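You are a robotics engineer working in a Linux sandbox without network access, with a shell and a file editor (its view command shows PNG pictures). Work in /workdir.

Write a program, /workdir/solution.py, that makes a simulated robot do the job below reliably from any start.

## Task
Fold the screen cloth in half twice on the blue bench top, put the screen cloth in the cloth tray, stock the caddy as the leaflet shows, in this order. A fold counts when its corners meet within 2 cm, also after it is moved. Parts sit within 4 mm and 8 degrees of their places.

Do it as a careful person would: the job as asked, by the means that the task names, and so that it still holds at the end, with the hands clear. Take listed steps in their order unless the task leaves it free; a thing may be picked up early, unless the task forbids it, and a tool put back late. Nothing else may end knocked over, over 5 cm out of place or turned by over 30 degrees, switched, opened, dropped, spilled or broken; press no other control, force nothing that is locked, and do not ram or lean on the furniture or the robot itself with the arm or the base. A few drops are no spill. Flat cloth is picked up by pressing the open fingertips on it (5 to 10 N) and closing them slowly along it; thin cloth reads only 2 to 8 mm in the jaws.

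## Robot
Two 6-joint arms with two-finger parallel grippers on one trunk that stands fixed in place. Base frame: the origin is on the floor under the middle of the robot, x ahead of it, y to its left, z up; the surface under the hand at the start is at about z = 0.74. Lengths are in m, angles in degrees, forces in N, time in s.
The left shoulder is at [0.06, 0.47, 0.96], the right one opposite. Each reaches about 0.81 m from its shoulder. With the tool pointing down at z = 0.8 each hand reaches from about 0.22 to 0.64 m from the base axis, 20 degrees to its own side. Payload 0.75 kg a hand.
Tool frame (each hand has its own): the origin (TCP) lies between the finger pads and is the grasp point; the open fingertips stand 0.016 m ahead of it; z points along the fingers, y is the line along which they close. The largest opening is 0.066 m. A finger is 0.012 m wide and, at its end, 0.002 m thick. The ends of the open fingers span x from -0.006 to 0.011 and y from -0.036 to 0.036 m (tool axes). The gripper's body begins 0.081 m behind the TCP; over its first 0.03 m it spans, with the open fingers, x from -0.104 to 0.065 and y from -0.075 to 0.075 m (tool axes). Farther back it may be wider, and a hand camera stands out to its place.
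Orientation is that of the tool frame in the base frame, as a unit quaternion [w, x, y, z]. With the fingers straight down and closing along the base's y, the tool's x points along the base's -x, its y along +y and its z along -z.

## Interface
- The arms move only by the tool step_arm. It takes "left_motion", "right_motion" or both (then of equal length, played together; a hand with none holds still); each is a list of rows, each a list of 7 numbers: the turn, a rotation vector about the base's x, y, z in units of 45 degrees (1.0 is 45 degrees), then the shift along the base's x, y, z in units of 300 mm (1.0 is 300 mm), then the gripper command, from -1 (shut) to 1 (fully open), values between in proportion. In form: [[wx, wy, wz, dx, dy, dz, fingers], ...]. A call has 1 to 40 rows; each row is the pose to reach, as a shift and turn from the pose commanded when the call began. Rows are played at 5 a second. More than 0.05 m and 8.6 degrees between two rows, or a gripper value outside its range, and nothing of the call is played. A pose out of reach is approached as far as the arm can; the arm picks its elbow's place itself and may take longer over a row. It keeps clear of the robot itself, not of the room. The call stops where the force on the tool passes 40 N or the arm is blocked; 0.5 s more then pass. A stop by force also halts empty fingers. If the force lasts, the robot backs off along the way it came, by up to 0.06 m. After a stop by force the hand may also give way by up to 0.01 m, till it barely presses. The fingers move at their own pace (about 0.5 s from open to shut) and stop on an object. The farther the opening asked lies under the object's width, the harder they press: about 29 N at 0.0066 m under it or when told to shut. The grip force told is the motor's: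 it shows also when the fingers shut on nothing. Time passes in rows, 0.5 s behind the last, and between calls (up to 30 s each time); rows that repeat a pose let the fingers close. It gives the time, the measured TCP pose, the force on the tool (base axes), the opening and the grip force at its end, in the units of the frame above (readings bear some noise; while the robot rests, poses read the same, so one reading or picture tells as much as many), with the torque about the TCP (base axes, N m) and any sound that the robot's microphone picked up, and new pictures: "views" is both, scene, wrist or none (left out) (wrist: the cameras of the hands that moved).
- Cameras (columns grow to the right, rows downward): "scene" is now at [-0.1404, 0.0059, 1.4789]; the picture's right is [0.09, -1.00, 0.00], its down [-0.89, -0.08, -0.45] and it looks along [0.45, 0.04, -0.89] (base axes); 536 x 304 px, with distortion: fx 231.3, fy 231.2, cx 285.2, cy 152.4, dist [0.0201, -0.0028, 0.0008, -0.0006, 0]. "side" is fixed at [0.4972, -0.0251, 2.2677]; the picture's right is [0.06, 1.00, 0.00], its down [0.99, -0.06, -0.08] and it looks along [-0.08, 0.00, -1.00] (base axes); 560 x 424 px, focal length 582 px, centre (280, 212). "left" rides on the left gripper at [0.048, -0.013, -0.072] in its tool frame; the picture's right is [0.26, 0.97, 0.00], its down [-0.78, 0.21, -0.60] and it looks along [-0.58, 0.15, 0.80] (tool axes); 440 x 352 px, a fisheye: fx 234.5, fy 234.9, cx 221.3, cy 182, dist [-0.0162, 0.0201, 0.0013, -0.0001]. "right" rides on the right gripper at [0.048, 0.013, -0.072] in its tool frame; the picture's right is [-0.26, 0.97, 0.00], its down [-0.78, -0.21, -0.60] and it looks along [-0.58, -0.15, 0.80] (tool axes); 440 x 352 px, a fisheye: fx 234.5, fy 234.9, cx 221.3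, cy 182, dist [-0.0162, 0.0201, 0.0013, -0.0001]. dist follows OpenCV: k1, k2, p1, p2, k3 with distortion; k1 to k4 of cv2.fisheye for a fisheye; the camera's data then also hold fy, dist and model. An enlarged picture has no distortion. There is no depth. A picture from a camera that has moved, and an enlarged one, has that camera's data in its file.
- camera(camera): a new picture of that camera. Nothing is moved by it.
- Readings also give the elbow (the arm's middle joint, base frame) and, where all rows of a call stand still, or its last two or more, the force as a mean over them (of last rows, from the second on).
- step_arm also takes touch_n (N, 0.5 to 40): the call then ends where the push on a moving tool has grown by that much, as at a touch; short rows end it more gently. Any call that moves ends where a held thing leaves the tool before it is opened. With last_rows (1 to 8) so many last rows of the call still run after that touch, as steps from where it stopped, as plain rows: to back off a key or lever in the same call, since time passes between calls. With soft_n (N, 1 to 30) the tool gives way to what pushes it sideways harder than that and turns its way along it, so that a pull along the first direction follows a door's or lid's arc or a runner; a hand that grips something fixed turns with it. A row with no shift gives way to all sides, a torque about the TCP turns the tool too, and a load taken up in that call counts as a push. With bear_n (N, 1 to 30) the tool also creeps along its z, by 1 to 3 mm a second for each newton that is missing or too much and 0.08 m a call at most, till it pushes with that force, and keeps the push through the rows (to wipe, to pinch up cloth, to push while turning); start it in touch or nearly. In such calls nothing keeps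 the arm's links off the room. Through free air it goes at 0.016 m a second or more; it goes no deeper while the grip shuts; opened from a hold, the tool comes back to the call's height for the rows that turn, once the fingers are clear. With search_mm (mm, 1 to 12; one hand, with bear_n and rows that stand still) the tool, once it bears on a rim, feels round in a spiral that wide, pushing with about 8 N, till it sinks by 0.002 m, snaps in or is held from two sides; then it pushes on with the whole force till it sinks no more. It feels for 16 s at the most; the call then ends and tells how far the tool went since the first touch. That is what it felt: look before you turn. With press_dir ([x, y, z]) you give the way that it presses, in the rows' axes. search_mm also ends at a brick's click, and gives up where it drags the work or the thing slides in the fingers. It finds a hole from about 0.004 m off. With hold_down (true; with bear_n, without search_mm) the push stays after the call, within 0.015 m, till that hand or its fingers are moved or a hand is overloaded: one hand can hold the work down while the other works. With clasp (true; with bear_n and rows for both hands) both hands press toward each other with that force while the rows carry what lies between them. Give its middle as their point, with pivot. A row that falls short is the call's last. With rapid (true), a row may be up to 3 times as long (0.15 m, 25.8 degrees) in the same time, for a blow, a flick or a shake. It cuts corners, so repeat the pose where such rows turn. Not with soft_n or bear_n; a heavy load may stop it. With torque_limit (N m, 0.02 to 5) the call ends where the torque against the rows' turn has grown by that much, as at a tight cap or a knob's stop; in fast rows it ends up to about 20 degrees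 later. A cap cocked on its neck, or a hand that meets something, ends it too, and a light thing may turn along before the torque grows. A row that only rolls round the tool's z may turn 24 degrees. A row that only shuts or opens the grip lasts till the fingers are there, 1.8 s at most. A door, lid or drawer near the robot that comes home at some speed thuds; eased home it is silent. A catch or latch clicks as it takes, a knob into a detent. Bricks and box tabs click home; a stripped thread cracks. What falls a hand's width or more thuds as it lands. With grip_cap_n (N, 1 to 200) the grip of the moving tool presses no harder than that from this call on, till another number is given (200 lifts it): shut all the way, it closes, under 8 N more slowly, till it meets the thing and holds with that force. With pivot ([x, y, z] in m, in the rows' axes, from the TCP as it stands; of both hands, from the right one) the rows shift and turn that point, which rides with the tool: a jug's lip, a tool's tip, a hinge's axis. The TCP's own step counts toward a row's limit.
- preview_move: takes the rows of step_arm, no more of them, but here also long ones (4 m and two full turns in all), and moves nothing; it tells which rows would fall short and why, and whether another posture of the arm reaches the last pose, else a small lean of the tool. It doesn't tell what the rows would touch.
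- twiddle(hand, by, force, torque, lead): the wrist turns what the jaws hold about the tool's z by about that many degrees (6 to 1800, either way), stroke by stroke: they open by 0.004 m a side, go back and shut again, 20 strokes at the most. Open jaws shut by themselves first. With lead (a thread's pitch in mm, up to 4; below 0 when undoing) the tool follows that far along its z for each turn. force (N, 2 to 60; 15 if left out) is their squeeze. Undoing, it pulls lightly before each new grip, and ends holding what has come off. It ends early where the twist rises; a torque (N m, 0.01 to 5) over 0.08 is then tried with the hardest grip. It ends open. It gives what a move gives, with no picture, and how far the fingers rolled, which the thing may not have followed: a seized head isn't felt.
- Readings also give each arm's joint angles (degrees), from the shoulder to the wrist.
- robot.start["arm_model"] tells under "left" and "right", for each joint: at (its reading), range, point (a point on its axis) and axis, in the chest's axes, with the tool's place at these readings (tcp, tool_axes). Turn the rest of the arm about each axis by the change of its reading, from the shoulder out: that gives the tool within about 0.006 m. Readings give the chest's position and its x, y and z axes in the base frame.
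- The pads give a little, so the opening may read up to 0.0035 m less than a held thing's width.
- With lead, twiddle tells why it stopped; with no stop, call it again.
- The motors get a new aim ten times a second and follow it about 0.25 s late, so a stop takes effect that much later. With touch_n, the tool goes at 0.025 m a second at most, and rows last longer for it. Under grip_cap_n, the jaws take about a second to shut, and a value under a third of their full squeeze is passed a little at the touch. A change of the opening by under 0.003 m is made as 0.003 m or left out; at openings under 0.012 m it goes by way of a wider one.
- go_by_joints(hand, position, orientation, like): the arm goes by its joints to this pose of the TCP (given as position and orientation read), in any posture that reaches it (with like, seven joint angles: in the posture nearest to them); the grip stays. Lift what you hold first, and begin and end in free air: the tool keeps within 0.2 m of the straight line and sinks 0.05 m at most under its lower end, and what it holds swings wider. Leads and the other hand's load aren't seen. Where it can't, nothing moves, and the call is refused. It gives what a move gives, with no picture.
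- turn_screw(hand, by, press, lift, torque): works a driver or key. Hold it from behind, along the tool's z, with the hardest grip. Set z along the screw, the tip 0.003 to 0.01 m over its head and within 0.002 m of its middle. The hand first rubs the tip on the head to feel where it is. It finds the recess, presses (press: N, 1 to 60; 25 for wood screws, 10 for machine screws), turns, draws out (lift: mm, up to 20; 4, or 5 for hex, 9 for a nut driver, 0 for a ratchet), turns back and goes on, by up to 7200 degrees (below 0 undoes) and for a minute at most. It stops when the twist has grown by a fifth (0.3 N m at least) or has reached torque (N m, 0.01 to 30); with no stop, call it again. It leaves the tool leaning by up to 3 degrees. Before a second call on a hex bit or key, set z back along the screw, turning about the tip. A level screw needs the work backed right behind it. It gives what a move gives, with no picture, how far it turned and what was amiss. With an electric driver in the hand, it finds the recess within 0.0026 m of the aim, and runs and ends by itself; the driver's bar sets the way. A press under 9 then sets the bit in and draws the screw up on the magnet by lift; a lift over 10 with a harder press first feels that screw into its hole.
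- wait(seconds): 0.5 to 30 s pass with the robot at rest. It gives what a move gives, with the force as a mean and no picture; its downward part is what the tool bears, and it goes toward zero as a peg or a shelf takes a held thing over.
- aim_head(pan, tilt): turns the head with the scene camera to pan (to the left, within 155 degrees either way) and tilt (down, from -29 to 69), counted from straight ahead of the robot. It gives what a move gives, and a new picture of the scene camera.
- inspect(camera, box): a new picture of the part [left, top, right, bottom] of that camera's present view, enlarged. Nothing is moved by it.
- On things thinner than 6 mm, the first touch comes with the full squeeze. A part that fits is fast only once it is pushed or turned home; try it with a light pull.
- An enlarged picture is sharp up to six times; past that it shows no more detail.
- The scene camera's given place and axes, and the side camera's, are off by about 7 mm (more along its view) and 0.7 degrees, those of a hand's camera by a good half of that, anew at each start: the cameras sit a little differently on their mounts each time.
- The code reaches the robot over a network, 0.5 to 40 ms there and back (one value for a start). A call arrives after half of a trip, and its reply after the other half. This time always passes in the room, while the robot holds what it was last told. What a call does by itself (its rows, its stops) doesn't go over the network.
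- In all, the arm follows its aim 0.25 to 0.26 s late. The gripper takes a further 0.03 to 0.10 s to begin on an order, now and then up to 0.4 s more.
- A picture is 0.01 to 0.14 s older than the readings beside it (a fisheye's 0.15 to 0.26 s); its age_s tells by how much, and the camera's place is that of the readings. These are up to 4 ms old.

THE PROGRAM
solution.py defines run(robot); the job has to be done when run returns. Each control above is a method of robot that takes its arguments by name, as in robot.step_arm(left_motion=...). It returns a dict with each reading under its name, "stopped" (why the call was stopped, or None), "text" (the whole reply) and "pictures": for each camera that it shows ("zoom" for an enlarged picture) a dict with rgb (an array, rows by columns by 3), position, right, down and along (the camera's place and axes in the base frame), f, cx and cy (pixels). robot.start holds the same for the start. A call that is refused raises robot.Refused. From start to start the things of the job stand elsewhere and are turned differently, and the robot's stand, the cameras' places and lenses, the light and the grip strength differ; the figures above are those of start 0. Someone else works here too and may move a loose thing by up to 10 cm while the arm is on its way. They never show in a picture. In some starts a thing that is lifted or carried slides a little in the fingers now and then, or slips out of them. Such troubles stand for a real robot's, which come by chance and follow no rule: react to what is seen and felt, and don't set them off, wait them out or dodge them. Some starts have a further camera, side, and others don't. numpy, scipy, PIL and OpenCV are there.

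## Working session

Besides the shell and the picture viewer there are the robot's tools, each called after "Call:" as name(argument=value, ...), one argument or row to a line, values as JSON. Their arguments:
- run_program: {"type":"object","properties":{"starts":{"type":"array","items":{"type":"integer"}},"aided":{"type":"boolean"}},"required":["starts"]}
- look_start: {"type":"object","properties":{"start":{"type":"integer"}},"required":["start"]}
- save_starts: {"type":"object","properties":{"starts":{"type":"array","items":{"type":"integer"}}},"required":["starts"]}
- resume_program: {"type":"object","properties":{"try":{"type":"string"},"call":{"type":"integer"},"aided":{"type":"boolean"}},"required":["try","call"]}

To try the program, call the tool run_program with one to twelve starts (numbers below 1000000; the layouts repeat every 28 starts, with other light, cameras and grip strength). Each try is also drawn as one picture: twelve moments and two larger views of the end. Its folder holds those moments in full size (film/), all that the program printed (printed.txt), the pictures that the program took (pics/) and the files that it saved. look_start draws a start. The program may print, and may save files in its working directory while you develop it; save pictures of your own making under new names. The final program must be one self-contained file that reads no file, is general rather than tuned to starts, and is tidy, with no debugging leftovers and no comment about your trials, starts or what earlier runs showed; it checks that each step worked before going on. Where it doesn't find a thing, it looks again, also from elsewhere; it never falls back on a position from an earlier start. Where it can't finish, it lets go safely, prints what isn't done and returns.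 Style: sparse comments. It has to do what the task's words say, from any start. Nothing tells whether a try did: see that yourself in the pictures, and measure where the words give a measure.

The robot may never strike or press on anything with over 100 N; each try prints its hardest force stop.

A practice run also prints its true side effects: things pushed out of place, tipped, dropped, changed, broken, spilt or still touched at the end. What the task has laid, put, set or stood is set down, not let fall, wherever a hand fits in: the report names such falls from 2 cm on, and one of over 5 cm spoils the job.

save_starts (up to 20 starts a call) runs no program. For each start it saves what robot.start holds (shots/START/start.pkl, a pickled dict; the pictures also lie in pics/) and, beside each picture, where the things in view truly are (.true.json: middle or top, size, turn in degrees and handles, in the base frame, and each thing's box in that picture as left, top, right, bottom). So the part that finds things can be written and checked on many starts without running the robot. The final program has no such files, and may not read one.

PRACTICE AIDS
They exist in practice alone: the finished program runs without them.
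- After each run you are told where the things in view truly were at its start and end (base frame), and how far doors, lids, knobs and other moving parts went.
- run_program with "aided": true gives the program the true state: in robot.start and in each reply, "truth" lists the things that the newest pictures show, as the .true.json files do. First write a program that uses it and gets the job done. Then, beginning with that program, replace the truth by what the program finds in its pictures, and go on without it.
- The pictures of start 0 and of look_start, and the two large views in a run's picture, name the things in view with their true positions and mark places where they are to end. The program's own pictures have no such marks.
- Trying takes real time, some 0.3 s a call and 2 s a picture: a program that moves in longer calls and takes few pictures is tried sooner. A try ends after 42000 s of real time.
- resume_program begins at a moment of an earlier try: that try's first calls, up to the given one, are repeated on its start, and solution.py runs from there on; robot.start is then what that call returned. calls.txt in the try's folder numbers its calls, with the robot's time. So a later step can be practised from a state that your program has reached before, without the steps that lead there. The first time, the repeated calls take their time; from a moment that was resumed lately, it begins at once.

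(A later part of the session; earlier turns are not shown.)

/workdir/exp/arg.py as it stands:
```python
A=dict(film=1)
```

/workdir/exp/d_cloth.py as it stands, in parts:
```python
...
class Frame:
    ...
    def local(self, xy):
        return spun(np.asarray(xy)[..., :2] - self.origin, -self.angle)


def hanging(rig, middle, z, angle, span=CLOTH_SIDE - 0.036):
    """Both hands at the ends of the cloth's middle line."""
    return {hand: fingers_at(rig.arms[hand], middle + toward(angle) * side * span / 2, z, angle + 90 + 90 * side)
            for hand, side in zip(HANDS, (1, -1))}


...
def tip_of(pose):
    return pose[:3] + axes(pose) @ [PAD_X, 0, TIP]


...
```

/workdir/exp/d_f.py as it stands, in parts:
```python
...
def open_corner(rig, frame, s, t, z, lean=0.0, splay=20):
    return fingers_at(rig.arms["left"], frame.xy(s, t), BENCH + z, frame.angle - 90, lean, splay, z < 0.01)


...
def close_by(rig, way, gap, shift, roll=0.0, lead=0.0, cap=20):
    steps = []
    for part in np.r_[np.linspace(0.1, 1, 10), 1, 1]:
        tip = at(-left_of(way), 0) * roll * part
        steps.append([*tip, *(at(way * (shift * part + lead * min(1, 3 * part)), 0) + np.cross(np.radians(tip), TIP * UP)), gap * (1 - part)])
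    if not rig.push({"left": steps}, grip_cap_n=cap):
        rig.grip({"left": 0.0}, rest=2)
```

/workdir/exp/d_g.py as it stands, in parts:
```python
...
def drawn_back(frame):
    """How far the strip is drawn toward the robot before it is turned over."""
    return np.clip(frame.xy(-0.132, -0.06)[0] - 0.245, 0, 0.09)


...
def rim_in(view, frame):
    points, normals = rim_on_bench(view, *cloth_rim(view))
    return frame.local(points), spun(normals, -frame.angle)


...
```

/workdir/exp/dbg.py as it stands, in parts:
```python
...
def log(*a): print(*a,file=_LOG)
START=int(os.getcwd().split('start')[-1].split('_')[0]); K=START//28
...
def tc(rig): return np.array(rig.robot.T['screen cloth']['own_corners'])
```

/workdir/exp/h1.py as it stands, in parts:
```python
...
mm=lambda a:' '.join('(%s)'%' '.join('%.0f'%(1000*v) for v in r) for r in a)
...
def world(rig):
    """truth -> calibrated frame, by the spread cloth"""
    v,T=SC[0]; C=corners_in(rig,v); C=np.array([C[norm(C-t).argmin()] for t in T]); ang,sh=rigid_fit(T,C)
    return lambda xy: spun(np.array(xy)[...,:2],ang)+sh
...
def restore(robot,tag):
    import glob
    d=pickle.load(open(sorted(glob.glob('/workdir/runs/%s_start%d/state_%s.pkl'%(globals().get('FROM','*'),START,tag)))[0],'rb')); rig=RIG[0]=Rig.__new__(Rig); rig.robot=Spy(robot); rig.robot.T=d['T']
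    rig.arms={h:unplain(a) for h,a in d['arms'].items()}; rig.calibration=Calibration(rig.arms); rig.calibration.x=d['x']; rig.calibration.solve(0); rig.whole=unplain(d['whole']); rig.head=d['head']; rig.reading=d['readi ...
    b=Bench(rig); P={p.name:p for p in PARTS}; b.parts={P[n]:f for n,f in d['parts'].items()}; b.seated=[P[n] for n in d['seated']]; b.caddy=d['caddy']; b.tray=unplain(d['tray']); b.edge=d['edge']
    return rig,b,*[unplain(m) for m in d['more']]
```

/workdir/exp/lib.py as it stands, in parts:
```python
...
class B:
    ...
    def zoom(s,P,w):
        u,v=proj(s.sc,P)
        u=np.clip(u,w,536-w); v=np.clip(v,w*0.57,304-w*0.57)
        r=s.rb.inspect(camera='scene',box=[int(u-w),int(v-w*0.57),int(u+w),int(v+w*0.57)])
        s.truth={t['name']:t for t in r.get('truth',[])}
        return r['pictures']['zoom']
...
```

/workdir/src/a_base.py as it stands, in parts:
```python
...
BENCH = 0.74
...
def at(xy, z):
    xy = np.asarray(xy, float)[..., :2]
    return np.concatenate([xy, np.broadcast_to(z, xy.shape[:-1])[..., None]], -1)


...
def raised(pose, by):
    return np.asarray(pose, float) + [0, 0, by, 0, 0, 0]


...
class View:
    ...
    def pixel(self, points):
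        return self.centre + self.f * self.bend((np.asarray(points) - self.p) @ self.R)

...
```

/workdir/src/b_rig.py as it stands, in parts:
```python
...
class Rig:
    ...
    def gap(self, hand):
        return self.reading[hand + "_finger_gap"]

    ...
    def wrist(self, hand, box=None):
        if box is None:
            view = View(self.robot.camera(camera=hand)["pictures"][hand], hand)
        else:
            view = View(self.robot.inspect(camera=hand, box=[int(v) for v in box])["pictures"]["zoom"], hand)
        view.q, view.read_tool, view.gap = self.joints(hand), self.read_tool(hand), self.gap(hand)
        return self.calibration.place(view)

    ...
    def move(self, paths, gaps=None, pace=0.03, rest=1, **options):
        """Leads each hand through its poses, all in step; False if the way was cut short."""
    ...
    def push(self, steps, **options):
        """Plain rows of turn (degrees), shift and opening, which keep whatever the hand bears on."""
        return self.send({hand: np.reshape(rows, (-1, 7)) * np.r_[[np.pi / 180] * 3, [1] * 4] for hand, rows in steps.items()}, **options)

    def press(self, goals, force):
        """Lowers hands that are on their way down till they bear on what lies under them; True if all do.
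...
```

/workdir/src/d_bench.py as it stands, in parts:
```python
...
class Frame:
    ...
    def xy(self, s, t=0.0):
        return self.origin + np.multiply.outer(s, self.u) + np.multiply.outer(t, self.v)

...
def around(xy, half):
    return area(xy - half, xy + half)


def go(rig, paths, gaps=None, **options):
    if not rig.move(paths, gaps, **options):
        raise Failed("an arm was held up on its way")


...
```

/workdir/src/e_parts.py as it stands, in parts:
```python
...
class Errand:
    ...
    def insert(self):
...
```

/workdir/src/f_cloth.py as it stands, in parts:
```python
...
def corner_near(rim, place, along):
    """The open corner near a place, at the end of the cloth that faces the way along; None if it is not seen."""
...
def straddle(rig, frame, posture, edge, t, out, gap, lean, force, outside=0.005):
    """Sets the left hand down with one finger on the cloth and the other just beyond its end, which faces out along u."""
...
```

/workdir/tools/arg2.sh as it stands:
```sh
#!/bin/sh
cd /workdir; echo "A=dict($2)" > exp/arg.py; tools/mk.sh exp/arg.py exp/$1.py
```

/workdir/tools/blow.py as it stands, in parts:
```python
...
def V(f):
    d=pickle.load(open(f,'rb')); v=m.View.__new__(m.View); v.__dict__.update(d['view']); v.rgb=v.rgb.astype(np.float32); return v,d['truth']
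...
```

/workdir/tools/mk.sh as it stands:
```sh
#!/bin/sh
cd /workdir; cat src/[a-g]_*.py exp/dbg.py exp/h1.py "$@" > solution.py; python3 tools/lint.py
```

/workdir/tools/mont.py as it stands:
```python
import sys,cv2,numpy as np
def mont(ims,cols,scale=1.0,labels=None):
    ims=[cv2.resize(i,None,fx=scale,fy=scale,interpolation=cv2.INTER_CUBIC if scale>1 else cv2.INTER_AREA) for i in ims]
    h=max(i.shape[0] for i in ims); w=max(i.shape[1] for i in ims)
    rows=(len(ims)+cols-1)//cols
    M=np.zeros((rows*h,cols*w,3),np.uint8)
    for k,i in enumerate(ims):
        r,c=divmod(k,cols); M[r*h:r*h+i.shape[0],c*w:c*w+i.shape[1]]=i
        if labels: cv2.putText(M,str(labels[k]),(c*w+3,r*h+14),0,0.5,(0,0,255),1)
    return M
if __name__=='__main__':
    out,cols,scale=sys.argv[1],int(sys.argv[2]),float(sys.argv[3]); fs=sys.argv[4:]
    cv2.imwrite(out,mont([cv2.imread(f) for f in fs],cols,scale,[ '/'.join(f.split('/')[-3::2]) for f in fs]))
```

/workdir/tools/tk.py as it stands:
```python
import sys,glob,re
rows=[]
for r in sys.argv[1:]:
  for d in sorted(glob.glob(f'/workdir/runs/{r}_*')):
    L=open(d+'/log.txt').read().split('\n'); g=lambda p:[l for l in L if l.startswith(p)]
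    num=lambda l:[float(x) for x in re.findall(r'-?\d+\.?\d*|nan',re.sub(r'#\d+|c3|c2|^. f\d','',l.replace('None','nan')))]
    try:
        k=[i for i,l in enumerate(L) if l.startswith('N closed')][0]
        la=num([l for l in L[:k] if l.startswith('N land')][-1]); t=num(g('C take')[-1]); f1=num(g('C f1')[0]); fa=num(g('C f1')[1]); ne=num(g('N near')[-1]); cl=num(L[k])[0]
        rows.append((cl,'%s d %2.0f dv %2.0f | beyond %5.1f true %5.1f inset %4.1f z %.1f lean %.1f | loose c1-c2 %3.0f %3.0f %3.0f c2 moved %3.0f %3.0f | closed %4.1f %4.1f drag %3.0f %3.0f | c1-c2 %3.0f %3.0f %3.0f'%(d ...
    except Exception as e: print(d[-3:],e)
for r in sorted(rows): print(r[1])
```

View /workdir/v/a.png

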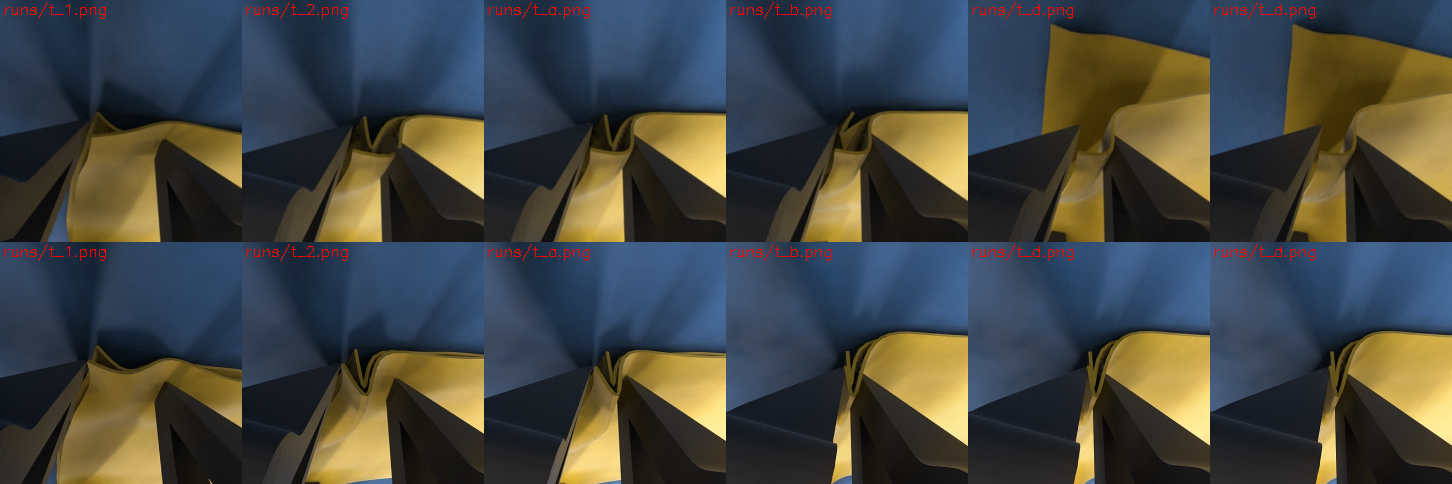

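```bash
cd /workdir; for d in runs/18[6-9]_*; do echo $d $(grep '^A=' $d/solution.py); cat $d/log.txt | cut -c1-130; done; for s in 185_start396 184_start377 184_start385 184_start379; do grep -E '^C (f1|take)' runs/$s/log.txt | cut -c1-75; done
```

```text
runs/186_start396 A=dict(x=0)
N land #6 [-4.6  3.6] None 3.8 3.2
a (-1 7 1) (-3 0 7) (146 61) (-125 63 0) rear -128.2 gap 12.5 z 4.2 R (-130 -65)
b (-3 8 2) (-1 0 8) (143 63) (-126 62 3) rear -127.3 gap 6.1 z 7.1 R (-130 -65)
c (-4 10 1) (-2 1 7) (135 71) (-120 63 28) rear -122.2 gap 4.9 z 31.2 R (-124 -61)
d (-4 10 1) (-1 1 7) (95 81) (-151 63 59) rear -153.5 gap 4.9 z 62.4 R (-159 -60)
runs/187_start390 A=dict(x=0)
N land #5 [-5.5  4. ] None 4.0 3.2
a (2 8 1) (-3 1 12) (148 56) (-123 65 0) rear -126.2 gap 12.3 z 4.7 R (-130 -66)
b (1 8 1) (-2 4 15) (145 59) (-127 60 0) rear -127.8 gap 7.4 z 7.3 R (-130 -66)
c (0 8 1) (-1 4 15) (145 59) (-121 65 24) rear -122.5 gap 7.2 z 30.9 R (-124 -61)
d (0 8 1) (-1 3 15) (83 70) (-172 65 55) rear -172.9 gap 7.2 z 61.6 R (-178 -60)
runs/188_start391 A=dict(x=0)
N land #6 [-3.3  2.8] None 3.9 3.3
a (2 4 1) (-3 2 12) (147 60) (-121 62 0) rear -122.5 gap 11.2 z 4.4 R (-130 -66)
b (2 4 1) (-2 3 14) (147 60) (-122 60 2) rear -122.9 gap 6.8 z 8.2 R (-131 -66)
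c (2 3 1) (-1 3 14) (146 61) (-118 65 26) rear -118.6 gap 6.8 z 32.0 R (-124 -64)
d (3 3 1) (-2 3 14) (123 61) (-130 63 56) rear -130.4 gap 6.8 z 62.4 R (-142 -63)
runs/189_start384 A=dict(x=0)
N land #6 [-4.9  3.2] None 3.8 3.2
a (-3 11 0) (-1 1 5) (147 62) (-125 63 0) rear -125.4 gap 13.1 z 4.3 R (-131 -66)
b (-3 11 -1) (-1 3 7) (146 62) (-124 62 1) rear -123.5 gap 4.2 z 7.5 R (-131 -67)
c (-3 11 0) (-0 3 6) (144 63) (-118 67 26) rear -117.1 gap 4.2 z 31.7 R (-125 -63)
d (-3 12 0) (-0 3 7) (126 65) (-127 67 56) rear -126.4 gap 4.2 z 62.2 R (-137 -62)
C f1 #71 (3 5 1) (1 3 2) c3,c2 (148 60) (-150 65) [-150.6   68.3] [153.1  6
C f1 #83 (2 4 1) (-3 0 10) c3,c2 (146 61) (-124 63) 12.5
C take #88 (-12 24 0) (-1 1 8) c3,c2 (101 73) (-152 63) 4.2 50.1
C f1 #60 (2 9 0) (1 2 2) c3,c2 (149 58) (-150 65) [-149.9   68.9] [152.3  6
C f1 #71 (0 9 0) (-3 2 7) c3,c2 (145 60) (-120 61) 11.2
C take #76 (-11 26 0) (-0 1 7) c3,c2 (128 66) (-125 63) 4.3 25.8
C f1 #78 (2 10 0) (1 3 2) c3,c2 (146 57) (-152 62) [-151.1   66.3] [148.8  
C f1 #89 (2 10 0) (-2 2 8) c3,c2 (143 59) (-121 58) 12.5
C take #94 (-7 21 -1) (0 2 6) c3,c2 (102 69) (-150 61) 4.5 50.7
C f1 #60 (5 5 2) (4 8 2) c3,c2 (147 63) (-151 60) [-151.1   68.7] [153.1  6
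C f1 #70 (4 5 2) (-2 7 7) c3,c2 (146 63) (-121 57) 12.1
C take #75 (4 4 2) (-0 6 7) c3,c2 (125 61) (-128 61) 4.7 32.4
```

```bash
cd /workdir && ls runs/185_start396/s_0[789]* | xargs -n1 basename | tr '\n' ' '; python3 tools/mont.py v/a.png 3 1.0 runs/185_start396/s_071z.png runs/185_start396/s_083z.png runs/185_start396/s_088z.png runs/185_start396/s_087l.png runs/184_start377/s_075l.png runs/184_start379/s_074l.png
```

```text
s_071z.png s_072z.png s_074l.png s_082l.png s_084z.png s_088l.png s_089z.png s_091l.png s_092z.png [ WARN:0@0.007] global loadsave.cpp:275 findDecoder imread_('runs/185_start396/s_083z.png'): can't open/read file: check file path/integrity
[ WARN:0@0.007] global loadsave.cpp:275 findDecoder imread_('runs/185_start396/s_088z.png'): can't open/read file: check file path/integrity
[ WARN:0@0.007] global loadsave.cpp:275 findDecoder imread_('runs/185_start396/s_087l.png'): can't open/read file: check file path/integrity
[ WARN:0@0.007] global loadsave.cpp:275 findDecoder imread_('runs/184_start377/s_075l.png'): can't open/read file: check file path/integrity
[ WARN:0@0.007] global loadsave.cpp:275 findDecoder imread_('runs/184_start379/s_074l.png'): can't open/read file: check file path/integrity
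Traceback (most recent call last):
  File "/workdir/tools/mont.py", line 13, in <module>
    cv2.imwrite(out,mont([cv2.imread(f) for f in fs],cols,scale,[ '/'.join(f.split('/')[-3::2]) for f in fs]))
                    ~~~~^^^^^^^^^^^^^^^^^^^^^^^^^^^^^^^^^^^^^^^^^^^^^^^^^^^^^^^^^^^^^^^^^^^^^^^^^^^^^^^^^^^^^
  File "/workdir/tools/mont.py", line 3, in mont
    ims=[cv2.resize(i,None,fx=scale,fy=scale,interpolation=cv2.INTER_CUBIC if scale>1 else cv2.INTER_AREA) for i in ims]
         ~~~~~~~~~~^^^^^^^^^^^^^^^^^^^^^^^^^^^^^^^^^^^^^^^^^^^^^^^^^^^^^^^^^^^^^^^^^^^^^^^^^^^^^^^^^^^^^^^
cv2.error: OpenCV(4.12.0) /io/opencv/modules/imgproc/src/resize.cpp:4208: error: (-215:Assertion failed) !ssize.empty() in function 'resize'
```

View /workdir/v/a.png

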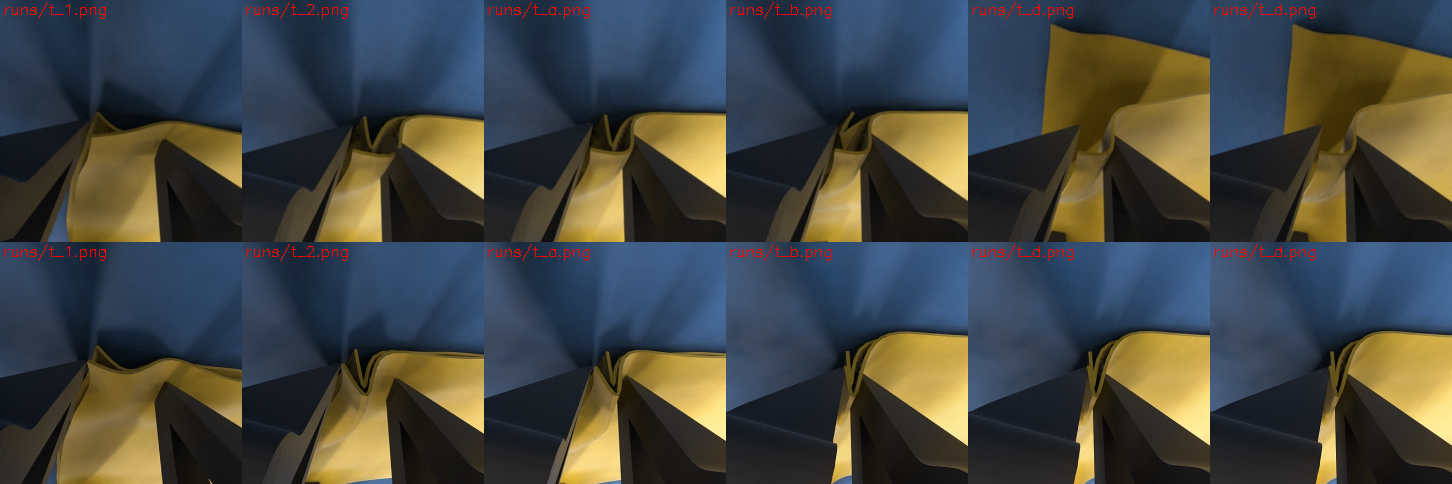

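```bash
cd /workdir && cat > /tmp/m.py <<'E'
import sys,re,cv2,numpy as np
sys.path.insert(0,'/workdir/tools')
from blow import V,m
rows=[]
for d in sys.argv[1:]:
    d='/workdir/runs/'+d; L=open(d+'/log.txt').read().split('\n'); n=lambda p,k=0:int(re.search(r'#(\d+)',[l for l in L if l.startswith(p)][k]).group(1))
    ims=[]
    for k in (n('C f1')+1,n('C take')+1):
        v,T=V(d+'/k_%03dz.pkl'%k); c=np.array(T['screen cloth']['centre']); p=v.pixel(c); x,y=p.astype(int)
        im=cv2.getRectSubPix(v.rgb,(170,190),(float(x),float(y))); ims.append(cv2.resize(im,None,fx=1.853,fy=1.853,interpolation=cv2.INTER_CUBIC)[:352])
    for k in (n('C take'),n('C far')): ims.append(V(d+'/k_%03dl.pkl'%k)[0].rgb)
    rows.append(np.hstack(ims))
cv2.imwrite('/workdir/v/a.png',np.clip(np.vstack(rows)[...,::-1],0,255).astype(np.uint8))
E
python3 /tmp/m.py 185_start396 184_start377 184_start379
```

```text
(no output)
```

View /workdir/v/a.png

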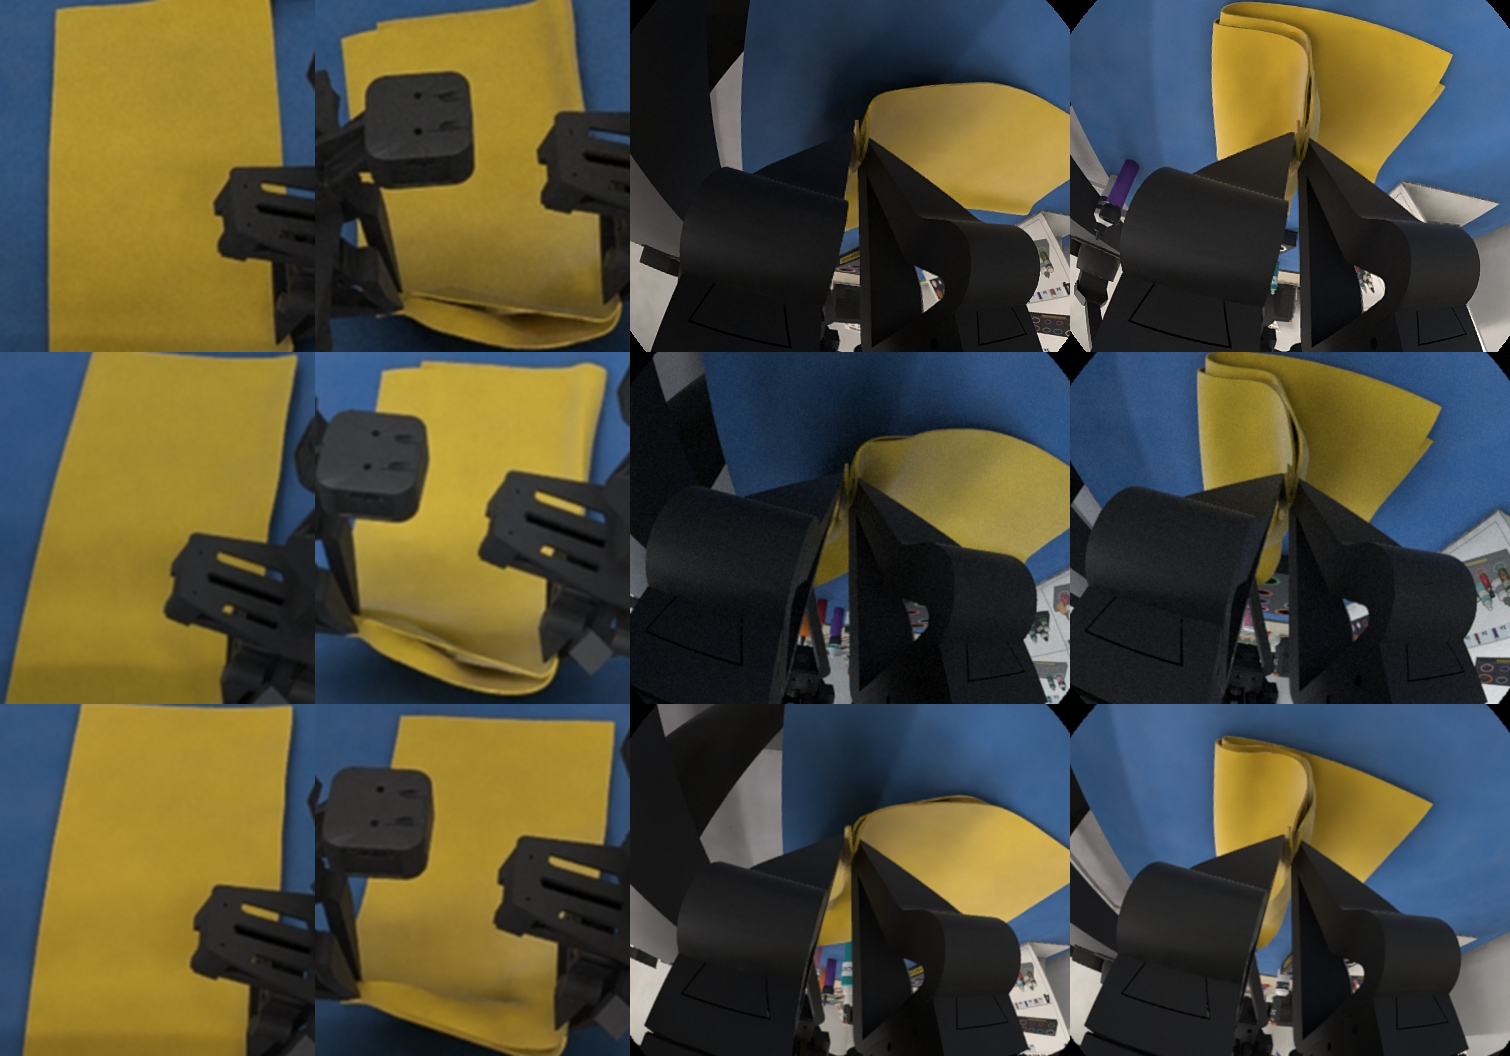

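```bash
cd /workdir && cat > exp/e65.py <<'E'
FROM='113' if START<348 else '184' if START<388 else '185' if START<401 else '190'
RUN=int(os.getcwd().split('/')[-1].split('_')[0])
if 'v' in A: A=dict(A,**A['v'][((RUN-A['base'])//A.get('n',3))%len(A['v'])])
def tips(rig,tag):
    v=rig.wrist('left'); p=v.pixel(tip_of(rig.pose('left'))); h=75
    z=rig.wrist('left',[p[0]-h*1.25,p[1]-h*1.1,p[0]+h*1.25,p[1]+h*.9]); cv2.imwrite('t_%s.png'%tag,z.rgb[...,::-1].astype(np.uint8))
def run(robot):
    rig,bench,frame,corner=restore(robot,'strip'); gap=A.get('gap',0.04); inset=A.get('inset',0.014); loose=A.get('loose',0.013)
    def tell(tag):
        rig.zoom(around(frame.xy(0.0),0.2)); Q=tc(rig)[[3,0,1,2]]; L=np.c_[frame.local(world(rig)(Q)),Q[:,2]-0.741]; p=rig.pose('left'); g=rig.gap('left')
        s=frame.local(tip_of(p)); log(tag,mm([L[1]-L[0],L[2]-L[3],L[0,:2],L[3]]),'rear %.1f gap %.1f z %.1f'%((s[0]-g/2)*1000,g*1000,(tip_of(p)[2]-BENCH)*1000))
        tips(rig,tag)
    held, back = frame.local(tip_of(rig.pose("right"))), drawn_back(frame)
    for k in '12':
        straddle(rig, frame, open_corner, corner[0], corner[1] - inset, -1, gap, A.get('lean',2.7), A.get('force',8),A.get('outside',0.005)); tell(k+'0')
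        close_by(rig, frame.u, gap, (gap - loose) / 2, lead=A.get('lead',0.004), till=loose)
        pose = raised(rig.pose("left"), A.get('rise',0.003))
        rig.move({"left": pose}, pace=0.002)
        rig.move({"left": pose + [*A.get('shift',-0.003) * frame.u, 0, 0, 0, 0]}, {"left": 0.0}, pace=0.002, rest=3); tell(k+'b')
        pose=rig.pose('left'); s,t=frame.local(tip_of(pose))
        rig.move({'left':open_corner(rig,frame,s+0.005,t,0.028)},pace=0.01,rest=2); tell(k+'c')
        if k=='2': break
        rig.move({'left':open_corner(rig,frame,s+0.002,t,0.008)},pace=0.008)
        rig.move({'left':open_corner(rig,frame,s-0.012,t,0.008)},{'left':gap},pace=0.004,grip_cap_n=200)
        go(rig, {"left": open_corner(rig, frame, corner[0] + 0.015, corner[1] - 0.005, 0.05)}, rest=2); tell('up')
        seen = corner_near(rim_in(rig.wrist("left"), frame), corner, -U); log('seen',corner*1000,seen); corner=corner if seen is None else seen
        inset=A.get('inset2',inset)
E
tools/arg2.sh e65 "x=1"
```

```text
(no output)
```

Call:
resume_program(
  try="190_start409",
  call=58,
  aided=true,
)

```text
start 409: the program ran to its end; ended at 133 s after 43 calls; force stops 0; side effects: cs cloth is still touched; picture: runs/193_start409/film.png
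truly, at the start (base frame, m): screen cloth middle [0.397, 0.068, 0.741], its own corners [[0.251, 0.221, 0.741], [0.243, -0.077, 0.741], [0.542, -0.08, 0.742], [0.548, 0.209, 0.741]], 100% lying open; blue bench top top [0.535, 0.025, 0.74], turned -90.0 degrees; cloth tray inside top [0.385, 0.36, 0.744], turned -90.0 degrees; cleaning caddy middle [0.518, -0.411, 0.754], turned -89.0 degrees; solvent bottle middle [0.387, -0.519, 0.793], turned 156.0 degrees; screen spray middle [0.293, -0.296, 0.794], turned 68.0 degrees; finger cot tube middle [0.39, -0.396, 0.775], turned -9.0 degrees; air blower middle [0.233, -0.199, 0.794], turned 111.0 degrees; swab tube middle [0.442, -0.143, 0.783], turned 63.0 degrees; lens brush middle [0.293, -0.406, 0.78], turned -78.0 degrees; inspection torch middle [0.352, -0.225, 0.782], turned -46.0 degrees; sticker tub middle [0.233, -0.339, 0.769], turned -1.0 degrees; cloth tray middle [0.385, 0.36, 0.752], turned -90.0 degrees
truly, at the end (base frame, m): screen cloth middle [0.411, 0.096, 0.746], its own corners [[0.554, 0.174, 0.741], [0.295, 0.156, 0.773], [0.296, 0.157, 0.767], [0.559, 0.155, 0.742]], 48% lying open; blue bench top top [0.535, 0.025, 0.74], turned -90.0 degrees; cloth tray inside top [0.385, 0.36, 0.744], turned -90.0 degrees; cleaning caddy middle [0.518, -0.411, 0.754], turned -89.0 degrees; solvent bottle middle [0.387, -0.519, 0.793], turned 156.0 degrees; screen spray middle [0.293, -0.296, 0.794], turned 68.0 degrees; finger cot tube middle [0.39, -0.396, 0.775], turned -9.0 degrees; air blower middle [0.233, -0.199, 0.794], turned 111.0 degrees; swab tube middle [0.442, -0.143, 0.783], turned 63.0 degrees; lens brush middle [0.293, -0.406, 0.78], turned -78.0 degrees; inspection torch middle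 [0.352, -0.225, 0.782], turned -46.0 degrees; sticker tub middle [0.233, -0.339, 0.769], turned -1.0 degrees; cloth tray middle [0.385, 0.36, 0.752], turned -90.0 degrees
```

Call:
resume_program(
  try="184_start387",
  call=85,
  aided=true,
)

```text
start 387: the program ran to its end; ended at 172 s after 43 calls; force stops 0; side effects: cs cloth is still touched; picture: runs/194_start387/film.png
truly, at the start (base frame, m): screen cloth middle [0.463, 0.1, 0.741], its own corners [[0.305, 0.24, 0.741], [0.322, -0.057, 0.741], [0.62, -0.035, 0.742], [0.601, 0.253, 0.741]], 100% lying open; blue bench top top [0.585, 0.075, 0.74], turned -90.0 degrees; cloth tray inside top [0.435, 0.41, 0.744], turned -90.0 degrees; cleaning caddy middle [0.56, -0.219, 0.754], turned 105.0 degrees; solvent bottle middle [0.43, -0.216, 0.793], turned 84.0 degrees; screen spray middle [0.321, -0.357, 0.794], turned -140.0 degrees; finger cot tube middle [0.31, -0.087, 0.775], turned 83.0 degrees; air blower middle [0.494, -0.399, 0.794], turned 152.0 degrees; swab tube middle [0.383, -0.084, 0.783], turned 72.0 degrees; lens brush middle [0.408, -0.307, 0.78], turned 135.0 degrees; inspection torch middle [0.321, -0.161, 0.782], turned -132.0 degrees; sticker tub middle [0.354, -0.228, 0.769], turned 41.0 degrees
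truly, at the end (base frame, m): screen cloth middle [0.408, 0.121, 0.745], its own corners [[0.551, 0.199, 0.741], [0.292, 0.185, 0.769], [0.292, 0.182, 0.766], [0.555, 0.183, 0.742]], 47% lying open; blue bench top top [0.585, 0.075, 0.74], turned -90.0 degrees; cloth tray inside top [0.435, 0.41, 0.744], turned -90.0 degrees; cleaning caddy middle [0.56, -0.219, 0.754], turned 105.0 degrees; solvent bottle middle [0.43, -0.216, 0.793], turned 84.0 degrees; screen spray middle [0.321, -0.357, 0.794], turned -140.0 degrees; finger cot tube middle [0.31, -0.087, 0.775], turned 83.0 degrees; air blower middle [0.494, -0.399, 0.794], turned 152.0 degrees; swab tube middle [0.274, -0.276, 0.783], turned 54.0 degrees; lens brush middle [0.408, -0.307, 0.78], turned 135.0 degrees; inspection torch middle [0.321, -0.161, 0.782], turned -132.0 degrees; sticker tub middle [0.354, -0.228, 0.769], turned 41.0 degrees; cloth tray middle [0.435, 0.41, 0.752], turned -90.0 degrees
```

Call:
resume_program(
  try="185_start394",
  call=61,
  aided=true,
)

```text
start 394: the program ran to its end; ended at 140 s after 44 calls; force stops 0; side effects: cs cloth is still touched; picture: runs/195_start394/film.png
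truly, at the start (base frame, m): screen cloth middle [0.481, -0.008, 0.741], its own corners [[0.313, 0.12, 0.741], [0.352, -0.175, 0.741], [0.647, -0.131, 0.742], [0.608, 0.155, 0.741]], 100% lying open; blue bench top top [0.585, -0.025, 0.74], turned -90.0 degrees; cloth tray inside top [0.435, 0.31, 0.744], turned -90.0 degrees; cleaning caddy middle [0.577, -0.279, 0.754], turned -90.0 degrees; solvent bottle middle [0.414, -0.362, 0.793], turned -158.0 degrees; screen spray middle [0.302, -0.279, 0.794], turned 130.0 degrees; finger cot tube middle [0.563, -0.492, 0.775], turned -1.0 degrees; air blower middle [0.291, -0.413, 0.794], turned 99.0 degrees; swab tube middle [0.467, -0.485, 0.783], turned -121.0 degrees; lens brush middle [0.429, -0.276, 0.78], turned -69.0 degrees; inspection torch middle [0.362, -0.579, 0.782], turned 43.0 degrees; sticker tub middle [0.374, -0.206, 0.769], turned -63.0 degrees; cloth tray middle [0.435, 0.31, 0.752], turned -90.0 degrees
truly, at the end (base frame, m): screen cloth middle [0.408, 0.063, 0.745], its own corners [[0.56, 0.123, 0.742], [0.294, 0.139, 0.77], [0.294, 0.136, 0.765], [0.56, 0.117, 0.741]], 48% lying open; blue bench top top [0.585, -0.025, 0.74], turned -90.0 degrees; cloth tray inside top [0.435, 0.31, 0.744], turned -90.0 degrees; cleaning caddy middle [0.577, -0.279, 0.754], turned -90.0 degrees; solvent bottle middle [0.414, -0.362, 0.793], turned -158.0 degrees; screen spray middle [0.302, -0.279, 0.794], turned 130.0 degrees; finger cot tube middle [0.563, -0.492, 0.775], turned -1.0 degrees; air blower middle [0.291, -0.413, 0.794], turned 99.0 degrees; swab tube middle [0.467, -0.485, 0.783], turned -121.0 degrees; lens brush middle [0.429, -0.276, 0.78], turned -69.0 degrees; inspection torch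 middle [0.362, -0.579, 0.782], turned 43.0 degrees; sticker tub middle [0.374, -0.206, 0.769], turned -63.0 degrees; cloth tray middle [0.435, 0.31, 0.752], turned -90.0 degrees
```

```bash
cd /workdir && cat runs/19[345]_*/log.txt; python3 tools/mont.py v/a.png 6 0.55 $(for r in 193 194 195; do for t in 1b 1c up 20 2b 2c; do ls runs/${r}_*/t_$t.png; done; done)
```

```text
N land #5 [-6.3  5.2] None 4.2 3.2
10 (4 8 1) (4 3 6) (150 57) (-147 67 0) rear -153.7 gap 40.6 z 4.2
1b (3 9 1) (-2 1 19) (150 57) (-125 64 1) rear -126.3 gap 11.2 z 7.4
1c (2 9 1) (22 -2 42) (150 57) (-143 67 0) rear -120.3 gap 11.2 z 28.0
up (2 9 1) (-1 2 7) (150 57) (-143 67 0) rear -151.7 gap 40.3 z 52.4
seen [-147.235    69.1778] [-0.1447  0.0687]
N land #30 [-5.5  4.2] None 4.2 3.0
20 (2 9 1) (-1 2 7) (150 57) (-143 67 0) rear -150.3 gap 40.6 z 4.2
2b (-3 15 -1) (-1 0 5) (150 57) (-119 64 3) rear -119.3 gap 4.3 z 7.1
2c (-5 19 -1) (-1 -1 6) (147 60) (-116 63 26) rear -116.4 gap 4.3 z 30.2
N land #5 [-6.4  6.7] None 3.4 2.9
10 (3 9 1) (3 3 8) (145 56) (-153 65 0) rear -159.1 gap 41.0 z 3.4
1b (2 9 1) (-2 4 14) (142 59) (-132 60 0) rear -134.5 gap 11.1 z 6.0
1c (2 9 1) (23 2 38) (142 59) (-152 62 0) rear -129.5 gap 11.1 z 29.0
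up (2 9 1) (-1 3 2) (142 59) (-152 62 0) rear -159.0 gap 40.2 z 50.4
seen [-152.5763   66.0534] [-0.1533  0.0633]
N land #30 [-4.3  4.5] None 3.7 3.4
20 (2 9 1) (-1 3 2) (142 59) (-152 62 0) rear -157.8 gap 40.2 z 3.7
2b (-2 11 1) (-0 4 4) (140 61) (-129 59 2) rear -129.9 gap 5.1 z 7.3
2c (-4 16 -1) (-0 3 3) (140 61) (-123 60 25) rear -123.7 gap 5.1 z 29.6
N land #5 [-4.2  3.8] None 3.7 3.4
10 (2 5 1) (3 2 7) (152 56) (-145 66 0) rear -150.8 gap 40.6 z 3.7
1b (3 6 1) (-1 3 14) (150 57) (-124 62 0) rear -124.9 gap 10.2 z 7.1
1c (2 6 1) (22 0 37) (150 57) (-143 63 0) rear -120.8 gap 9.8 z 29.0
up (2 6 1) (-0 2 2) (150 57) (-144 63 0) rear -150.7 gap 39.8 z 51.6
seen [-146.4958   69.6108] [-0.1452  0.0654]
N land #31 [-5.5  3.3] None 3.6 3.0
20 (2 6 1) (-0 2 2) (150 57) (-144 63 0) rear -150.8 gap 39.6 z 3.6
2b (-0 6 1) (-0 3 5) (150 58) (-121 61 2) rear -120.9 gap 5.0 z 7.5
2c (-0 6 1) (-0 3 5) (149 58) (-118 61 24) rear -118.0 gap 4.9 z 29.4
```

```bash
cd /workdir; grep -c 'N again' runs/18[45]_*/log.txt runs/190_*/log.txt | grep -v ':0' | cut -d: -f1 | while read f; do echo $f $(grep -E '^N (closed|again)' $f | awk '{print $4}') $(grep '^C take' $f | awk '{print $(NF-1)}'); done
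```

```text
runs/184_start376/log.txt 7.7 7.9 8.4 8.4
runs/184_start382/log.txt 8.2 5.8 5.8
runs/184_start386/log.txt 7.6 8.3 6.3 6.3
runs/184_start387/log.txt 11.1 9.5 8.6 8.6
runs/185_start391/log.txt 7.7 8.4 9.0 8.7
runs/185_start394/log.txt 10.6 9.1 8.6 8.6
runs/185_start398/log.txt 10.6 6.9 6.7
runs/190_start401/log.txt 7.7 8.1 8.4 8.4
runs/190_start406/log.txt 10.4 2.7 2.7
runs/190_start408/log.txt 11.0 2.6 2.6
runs/190_start409/log.txt 11.6 10.9 10.9 10.9
```

View /workdir/v/a.png

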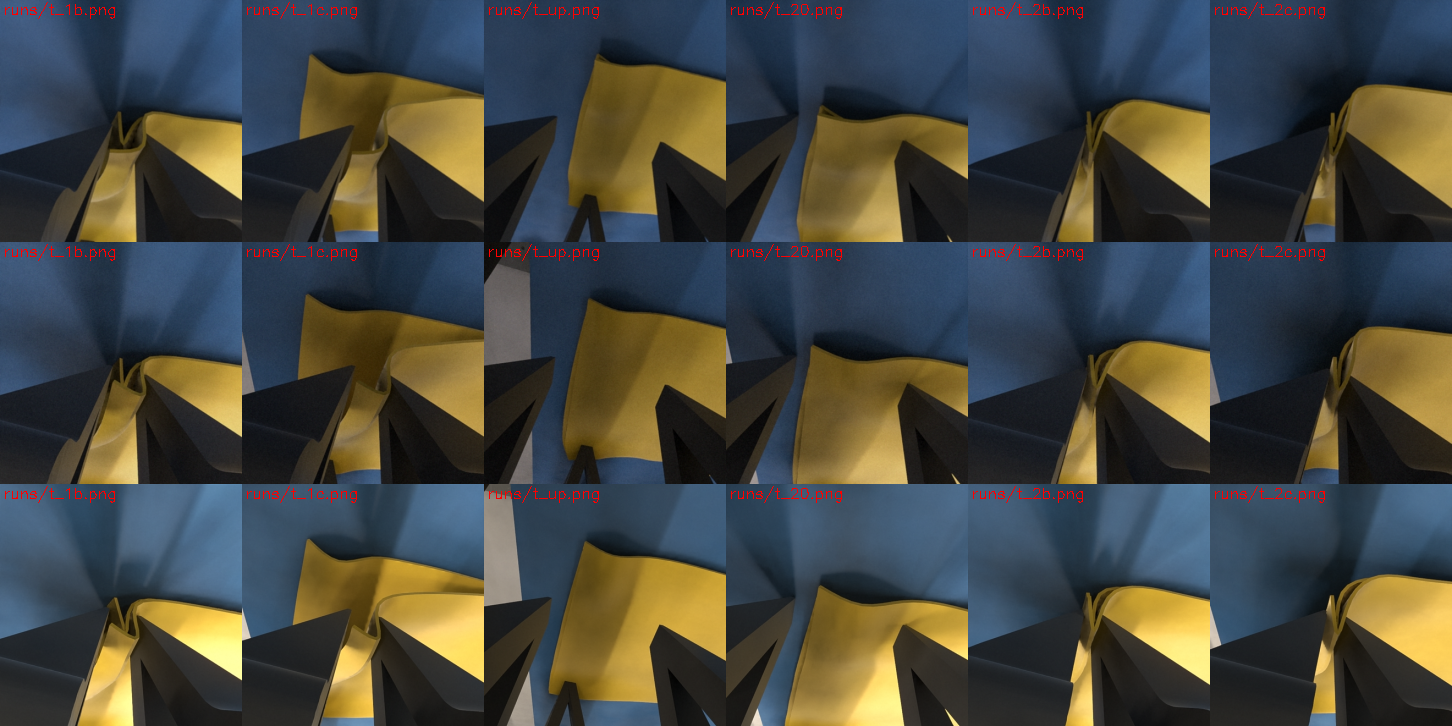

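```bash
cd /workdir && cat > exp/e66.py <<'E'
FROM='113' if START<348 else '184' if START<388 else '185' if START<401 else '190'
def tips(rig,tag):
    v=rig.wrist('left'); p=v.pixel(tip_of(rig.pose('left'))); h=95
    z=rig.wrist('left',[p[0]-h*1.25,max(0,p[1]-h*1.3),p[0]+h*1.25,p[1]+h*.7]); cv2.imwrite('t_%s.png'%tag,z.rgb[...,::-1].astype(np.uint8))
def run(robot):
    rig,bench,frame,corner=restore(robot,'strip')
    def tell(tag):
        rig.zoom(around(frame.xy(0.0),0.2)); Q=tc(rig)[[3,0,1,2]]; L=np.c_[frame.local(world(rig)(Q)),Q[:,2]-0.741]; p=rig.pose('left'); g=rig.gap('left')
        s=frame.local(tip_of(p)); log(tag,mm([L[1]-L[0],L[2]-L[3],L[0,:2],L[3]]),mm([s]),'z %.1f'%((tip_of(p)[2]-BENCH)*1000),p[3:].round())
        tips(rig,tag)
    F=lambda t,z,s=0.13:hanging(rig,frame,t,z,2*s)['left']
    go(rig,{'left':[open_corner(rig, frame, -0.07, 0.17, 0.16),hanging(rig, frame, 0.12, 0.15, 0.2)["left"],F(-0.05,0.08),F(-0.05,0.025)]},{'left':0.0},rest=2); tell('0')
    go(rig,{'left':[F(-0.045,0.008),F(-0.062,0.007)]},pace=0.005); tell('1')
    go(rig,{'left':[F(-0.075,0.006)]},pace=0.004); tell('2')
    rig.press({'left':F(-0.075,0.002)},4); tell('3')
    rig.push({'left':[[0,0,0,*at(-frame.v*0.002*k,0),0] for k in (1,2,3,4,5,5)]}); tell('4')
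    go(rig,{'left':raised(rig.pose('left'),0.02)},pace=0.008,rest=2); tell('5')
E
tools/arg2.sh e66 "x=1"
```

```text
(no output)
```

Call:
resume_program(
  try="190_start409",
  call=58,
  aided=true,
)

```text
start 409: the program ran to its end; ended at 121 s after 24 calls; force stops 0; side effects: cs cloth is still touched; picture: runs/196_start409/film.png
truly, at the start (base frame, m): screen cloth middle [0.397, 0.068, 0.741], its own corners [[0.251, 0.221, 0.741], [0.243, -0.077, 0.741], [0.542, -0.08, 0.742], [0.548, 0.209, 0.741]], 100% lying open; blue bench top top [0.535, 0.025, 0.74], turned -90.0 degrees; cloth tray inside top [0.385, 0.36, 0.744], turned -90.0 degrees; cleaning caddy middle [0.518, -0.411, 0.754], turned -89.0 degrees; solvent bottle middle [0.387, -0.519, 0.793], turned 156.0 degrees; screen spray middle [0.293, -0.296, 0.794], turned 68.0 degrees; finger cot tube middle [0.39, -0.396, 0.775], turned -9.0 degrees; air blower middle [0.233, -0.199, 0.794], turned 111.0 degrees; swab tube middle [0.442, -0.143, 0.783], turned 63.0 degrees; lens brush middle [0.293, -0.406, 0.78], turned -78.0 degrees; inspection torch middle [0.352, -0.225, 0.782], turned -46.0 degrees; sticker tub middle [0.233, -0.339, 0.769], turned -1.0 degrees; cloth tray middle [0.385, 0.36, 0.752], turned -90.0 degrees
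truly, at the end (base frame, m): screen cloth middle [0.416, 0.089, 0.742], its own corners [[0.572, 0.148, 0.743], [0.274, 0.168, 0.743], [0.268, 0.163, 0.741], [0.565, 0.146, 0.741]], 51% lying open; blue bench top top [0.535, 0.025, 0.74], turned -90.0 degrees; cloth tray inside top [0.385, 0.36, 0.744], turned -90.0 degrees; cleaning caddy middle [0.518, -0.411, 0.754], turned -89.0 degrees; solvent bottle middle [0.387, -0.519, 0.793], turned 156.0 degrees; screen spray middle [0.293, -0.296, 0.794], turned 68.0 degrees; finger cot tube middle [0.39, -0.396, 0.775], turned -9.0 degrees; air blower middle [0.233, -0.199, 0.794], turned 111.0 degrees; swab tube middle [0.442, -0.143, 0.783], turned 63.0 degrees; lens brush middle [0.293, -0.406, 0.78], turned -78.0 degrees; inspection torch middle [0.352, -0.225, 0.782], turned -46.0 degrees; sticker tub middle [0.233, -0.339, 0.769], turned -1.0 degrees; leaflet middle [0.758, -0.189, 0.873], turned -93.0 degrees; pack of surface wipes middle [0.805, 0.225, 0.766], turned -93.0 degrees; cloth tray middle [0.385, 0.36, 0.752], turned -90.0 degrees
```

Call:
resume_program(
  try="184_start387",
  call=85,
  aided=true,
)

```text
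start 387: the program ran to its end; ended at 160 s after 25 calls; force stops 0; side effects: cs cloth is still touched; picture: runs/197_start387/film.png
truly, at the start (base frame, m): screen cloth middle [0.463, 0.1, 0.741], its own corners [[0.305, 0.24, 0.741], [0.322, -0.057, 0.741], [0.62, -0.035, 0.742], [0.601, 0.253, 0.741]], 100% lying open; blue bench top top [0.585, 0.075, 0.74], turned -90.0 degrees; cloth tray inside top [0.435, 0.41, 0.744], turned -90.0 degrees; cleaning caddy middle [0.56, -0.219, 0.754], turned 105.0 degrees; solvent bottle middle [0.43, -0.216, 0.793], turned 84.0 degrees; screen spray middle [0.321, -0.357, 0.794], turned -140.0 degrees; finger cot tube middle [0.31, -0.087, 0.775], turned 83.0 degrees; air blower middle [0.494, -0.399, 0.794], turned 152.0 degrees; swab tube middle [0.383, -0.084, 0.783], turned 72.0 degrees; lens brush middle [0.408, -0.307, 0.78], turned 135.0 degrees; inspection torch middle [0.321, -0.161, 0.782], turned -132.0 degrees; sticker tub middle [0.354, -0.228, 0.769], turned 41.0 degrees
truly, at the end (base frame, m): screen cloth middle [0.414, 0.111, 0.742], its own corners [[0.569, 0.172, 0.743], [0.27, 0.189, 0.743], [0.267, 0.187, 0.741], [0.563, 0.172, 0.741]], 51% lying open; blue bench top top [0.585, 0.075, 0.74], turned -90.0 degrees; cloth tray inside top [0.435, 0.41, 0.744], turned -90.0 degrees; cleaning caddy middle [0.56, -0.219, 0.754], turned 105.0 degrees; solvent bottle middle [0.43, -0.216, 0.793], turned 84.0 degrees; screen spray middle [0.321, -0.357, 0.794], turned -140.0 degrees; finger cot tube middle [0.31, -0.087, 0.775], turned 83.0 degrees; air blower middle [0.494, -0.399, 0.794], turned 152.0 degrees; swab tube middle [0.274, -0.276, 0.783], turned 54.0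 degrees; lens brush middle [0.408, -0.307, 0.78], turned 135.0 degrees; inspection torch middle [0.321, -0.161, 0.782], turned -132.0 degrees; sticker tub middle [0.354, -0.228, 0.769], turned 41.0 degrees; leaflet middle [0.817, -0.163, 0.873], turned -88.0 degrees; cloth tray middle [0.435, 0.41, 0.752], turned -90.0 degrees; pack of surface wipes middle [0.855, 0.275, 0.766], turned -93.0 degrees
```

```bash
cd /workdir && cat runs/19[67]_*/log.txt; python3 tools/mont.py v/a.png 6 0.55 $(for r in 196 197; do for t in 0 1 2 3 4 5; do ls runs/${r}_*/t_$t.png; done; done)
```

```text
0 (4 8 1) (3 3 2) (150 57) (-148 67 0) (127 -49) z 24.3 [-179.  -21.    3.]
1 (4 8 1) (3 3 2) (150 57) (-148 67 0) (130 -61) z 7.4 [-179.  -22.    4.]
2 (6 3 2) (5 4 2) (150 57) (-148 67 0) (129 -73) z 6.9 [-178.  -24.    6.]
3 (6 3 2) (4 4 2) (150 57) (-147 67 0) (130 -74) z 5.4 [-178.  -24.    7.]
4 (7 1 2) (6 5 2) (153 51) (-144 69 0) (132 -81) z 5.5 [-177.  -25.    7.]
5 (7 2 2) (6 5 2) (153 51) (-144 69 0) (131 -82) z 24.9 [-177.  -25.    7.]
0 (3 9 1) (2 3 2) (145 56) (-153 65 0) (131 -50) z 24.9 [-180.  -15.    0.]
1 (3 9 1) (2 3 2) (145 56) (-153 65 0) (129 -62) z 9.7 [-180.  -18.    0.]
2 (5 3 2) (2 3 2) (145 56) (-152 65 0) (128 -71) z 4.2 [-180.  -20.    1.]
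3 (6 0 2) (4 2 2) (145 56) (-152 65 0) (130 -74) z 3.5 [-180.  -21.    2.]
4 (6 0 2) (4 2 2) (148 50) (-148 65 0) (131 -79) z 4.0 [-179.  -21.    2.]
5 (6 0 2) (3 2 2) (148 50) (-148 65 0) (130 -81) z 25.5 [-180.  -21.    2.]
```

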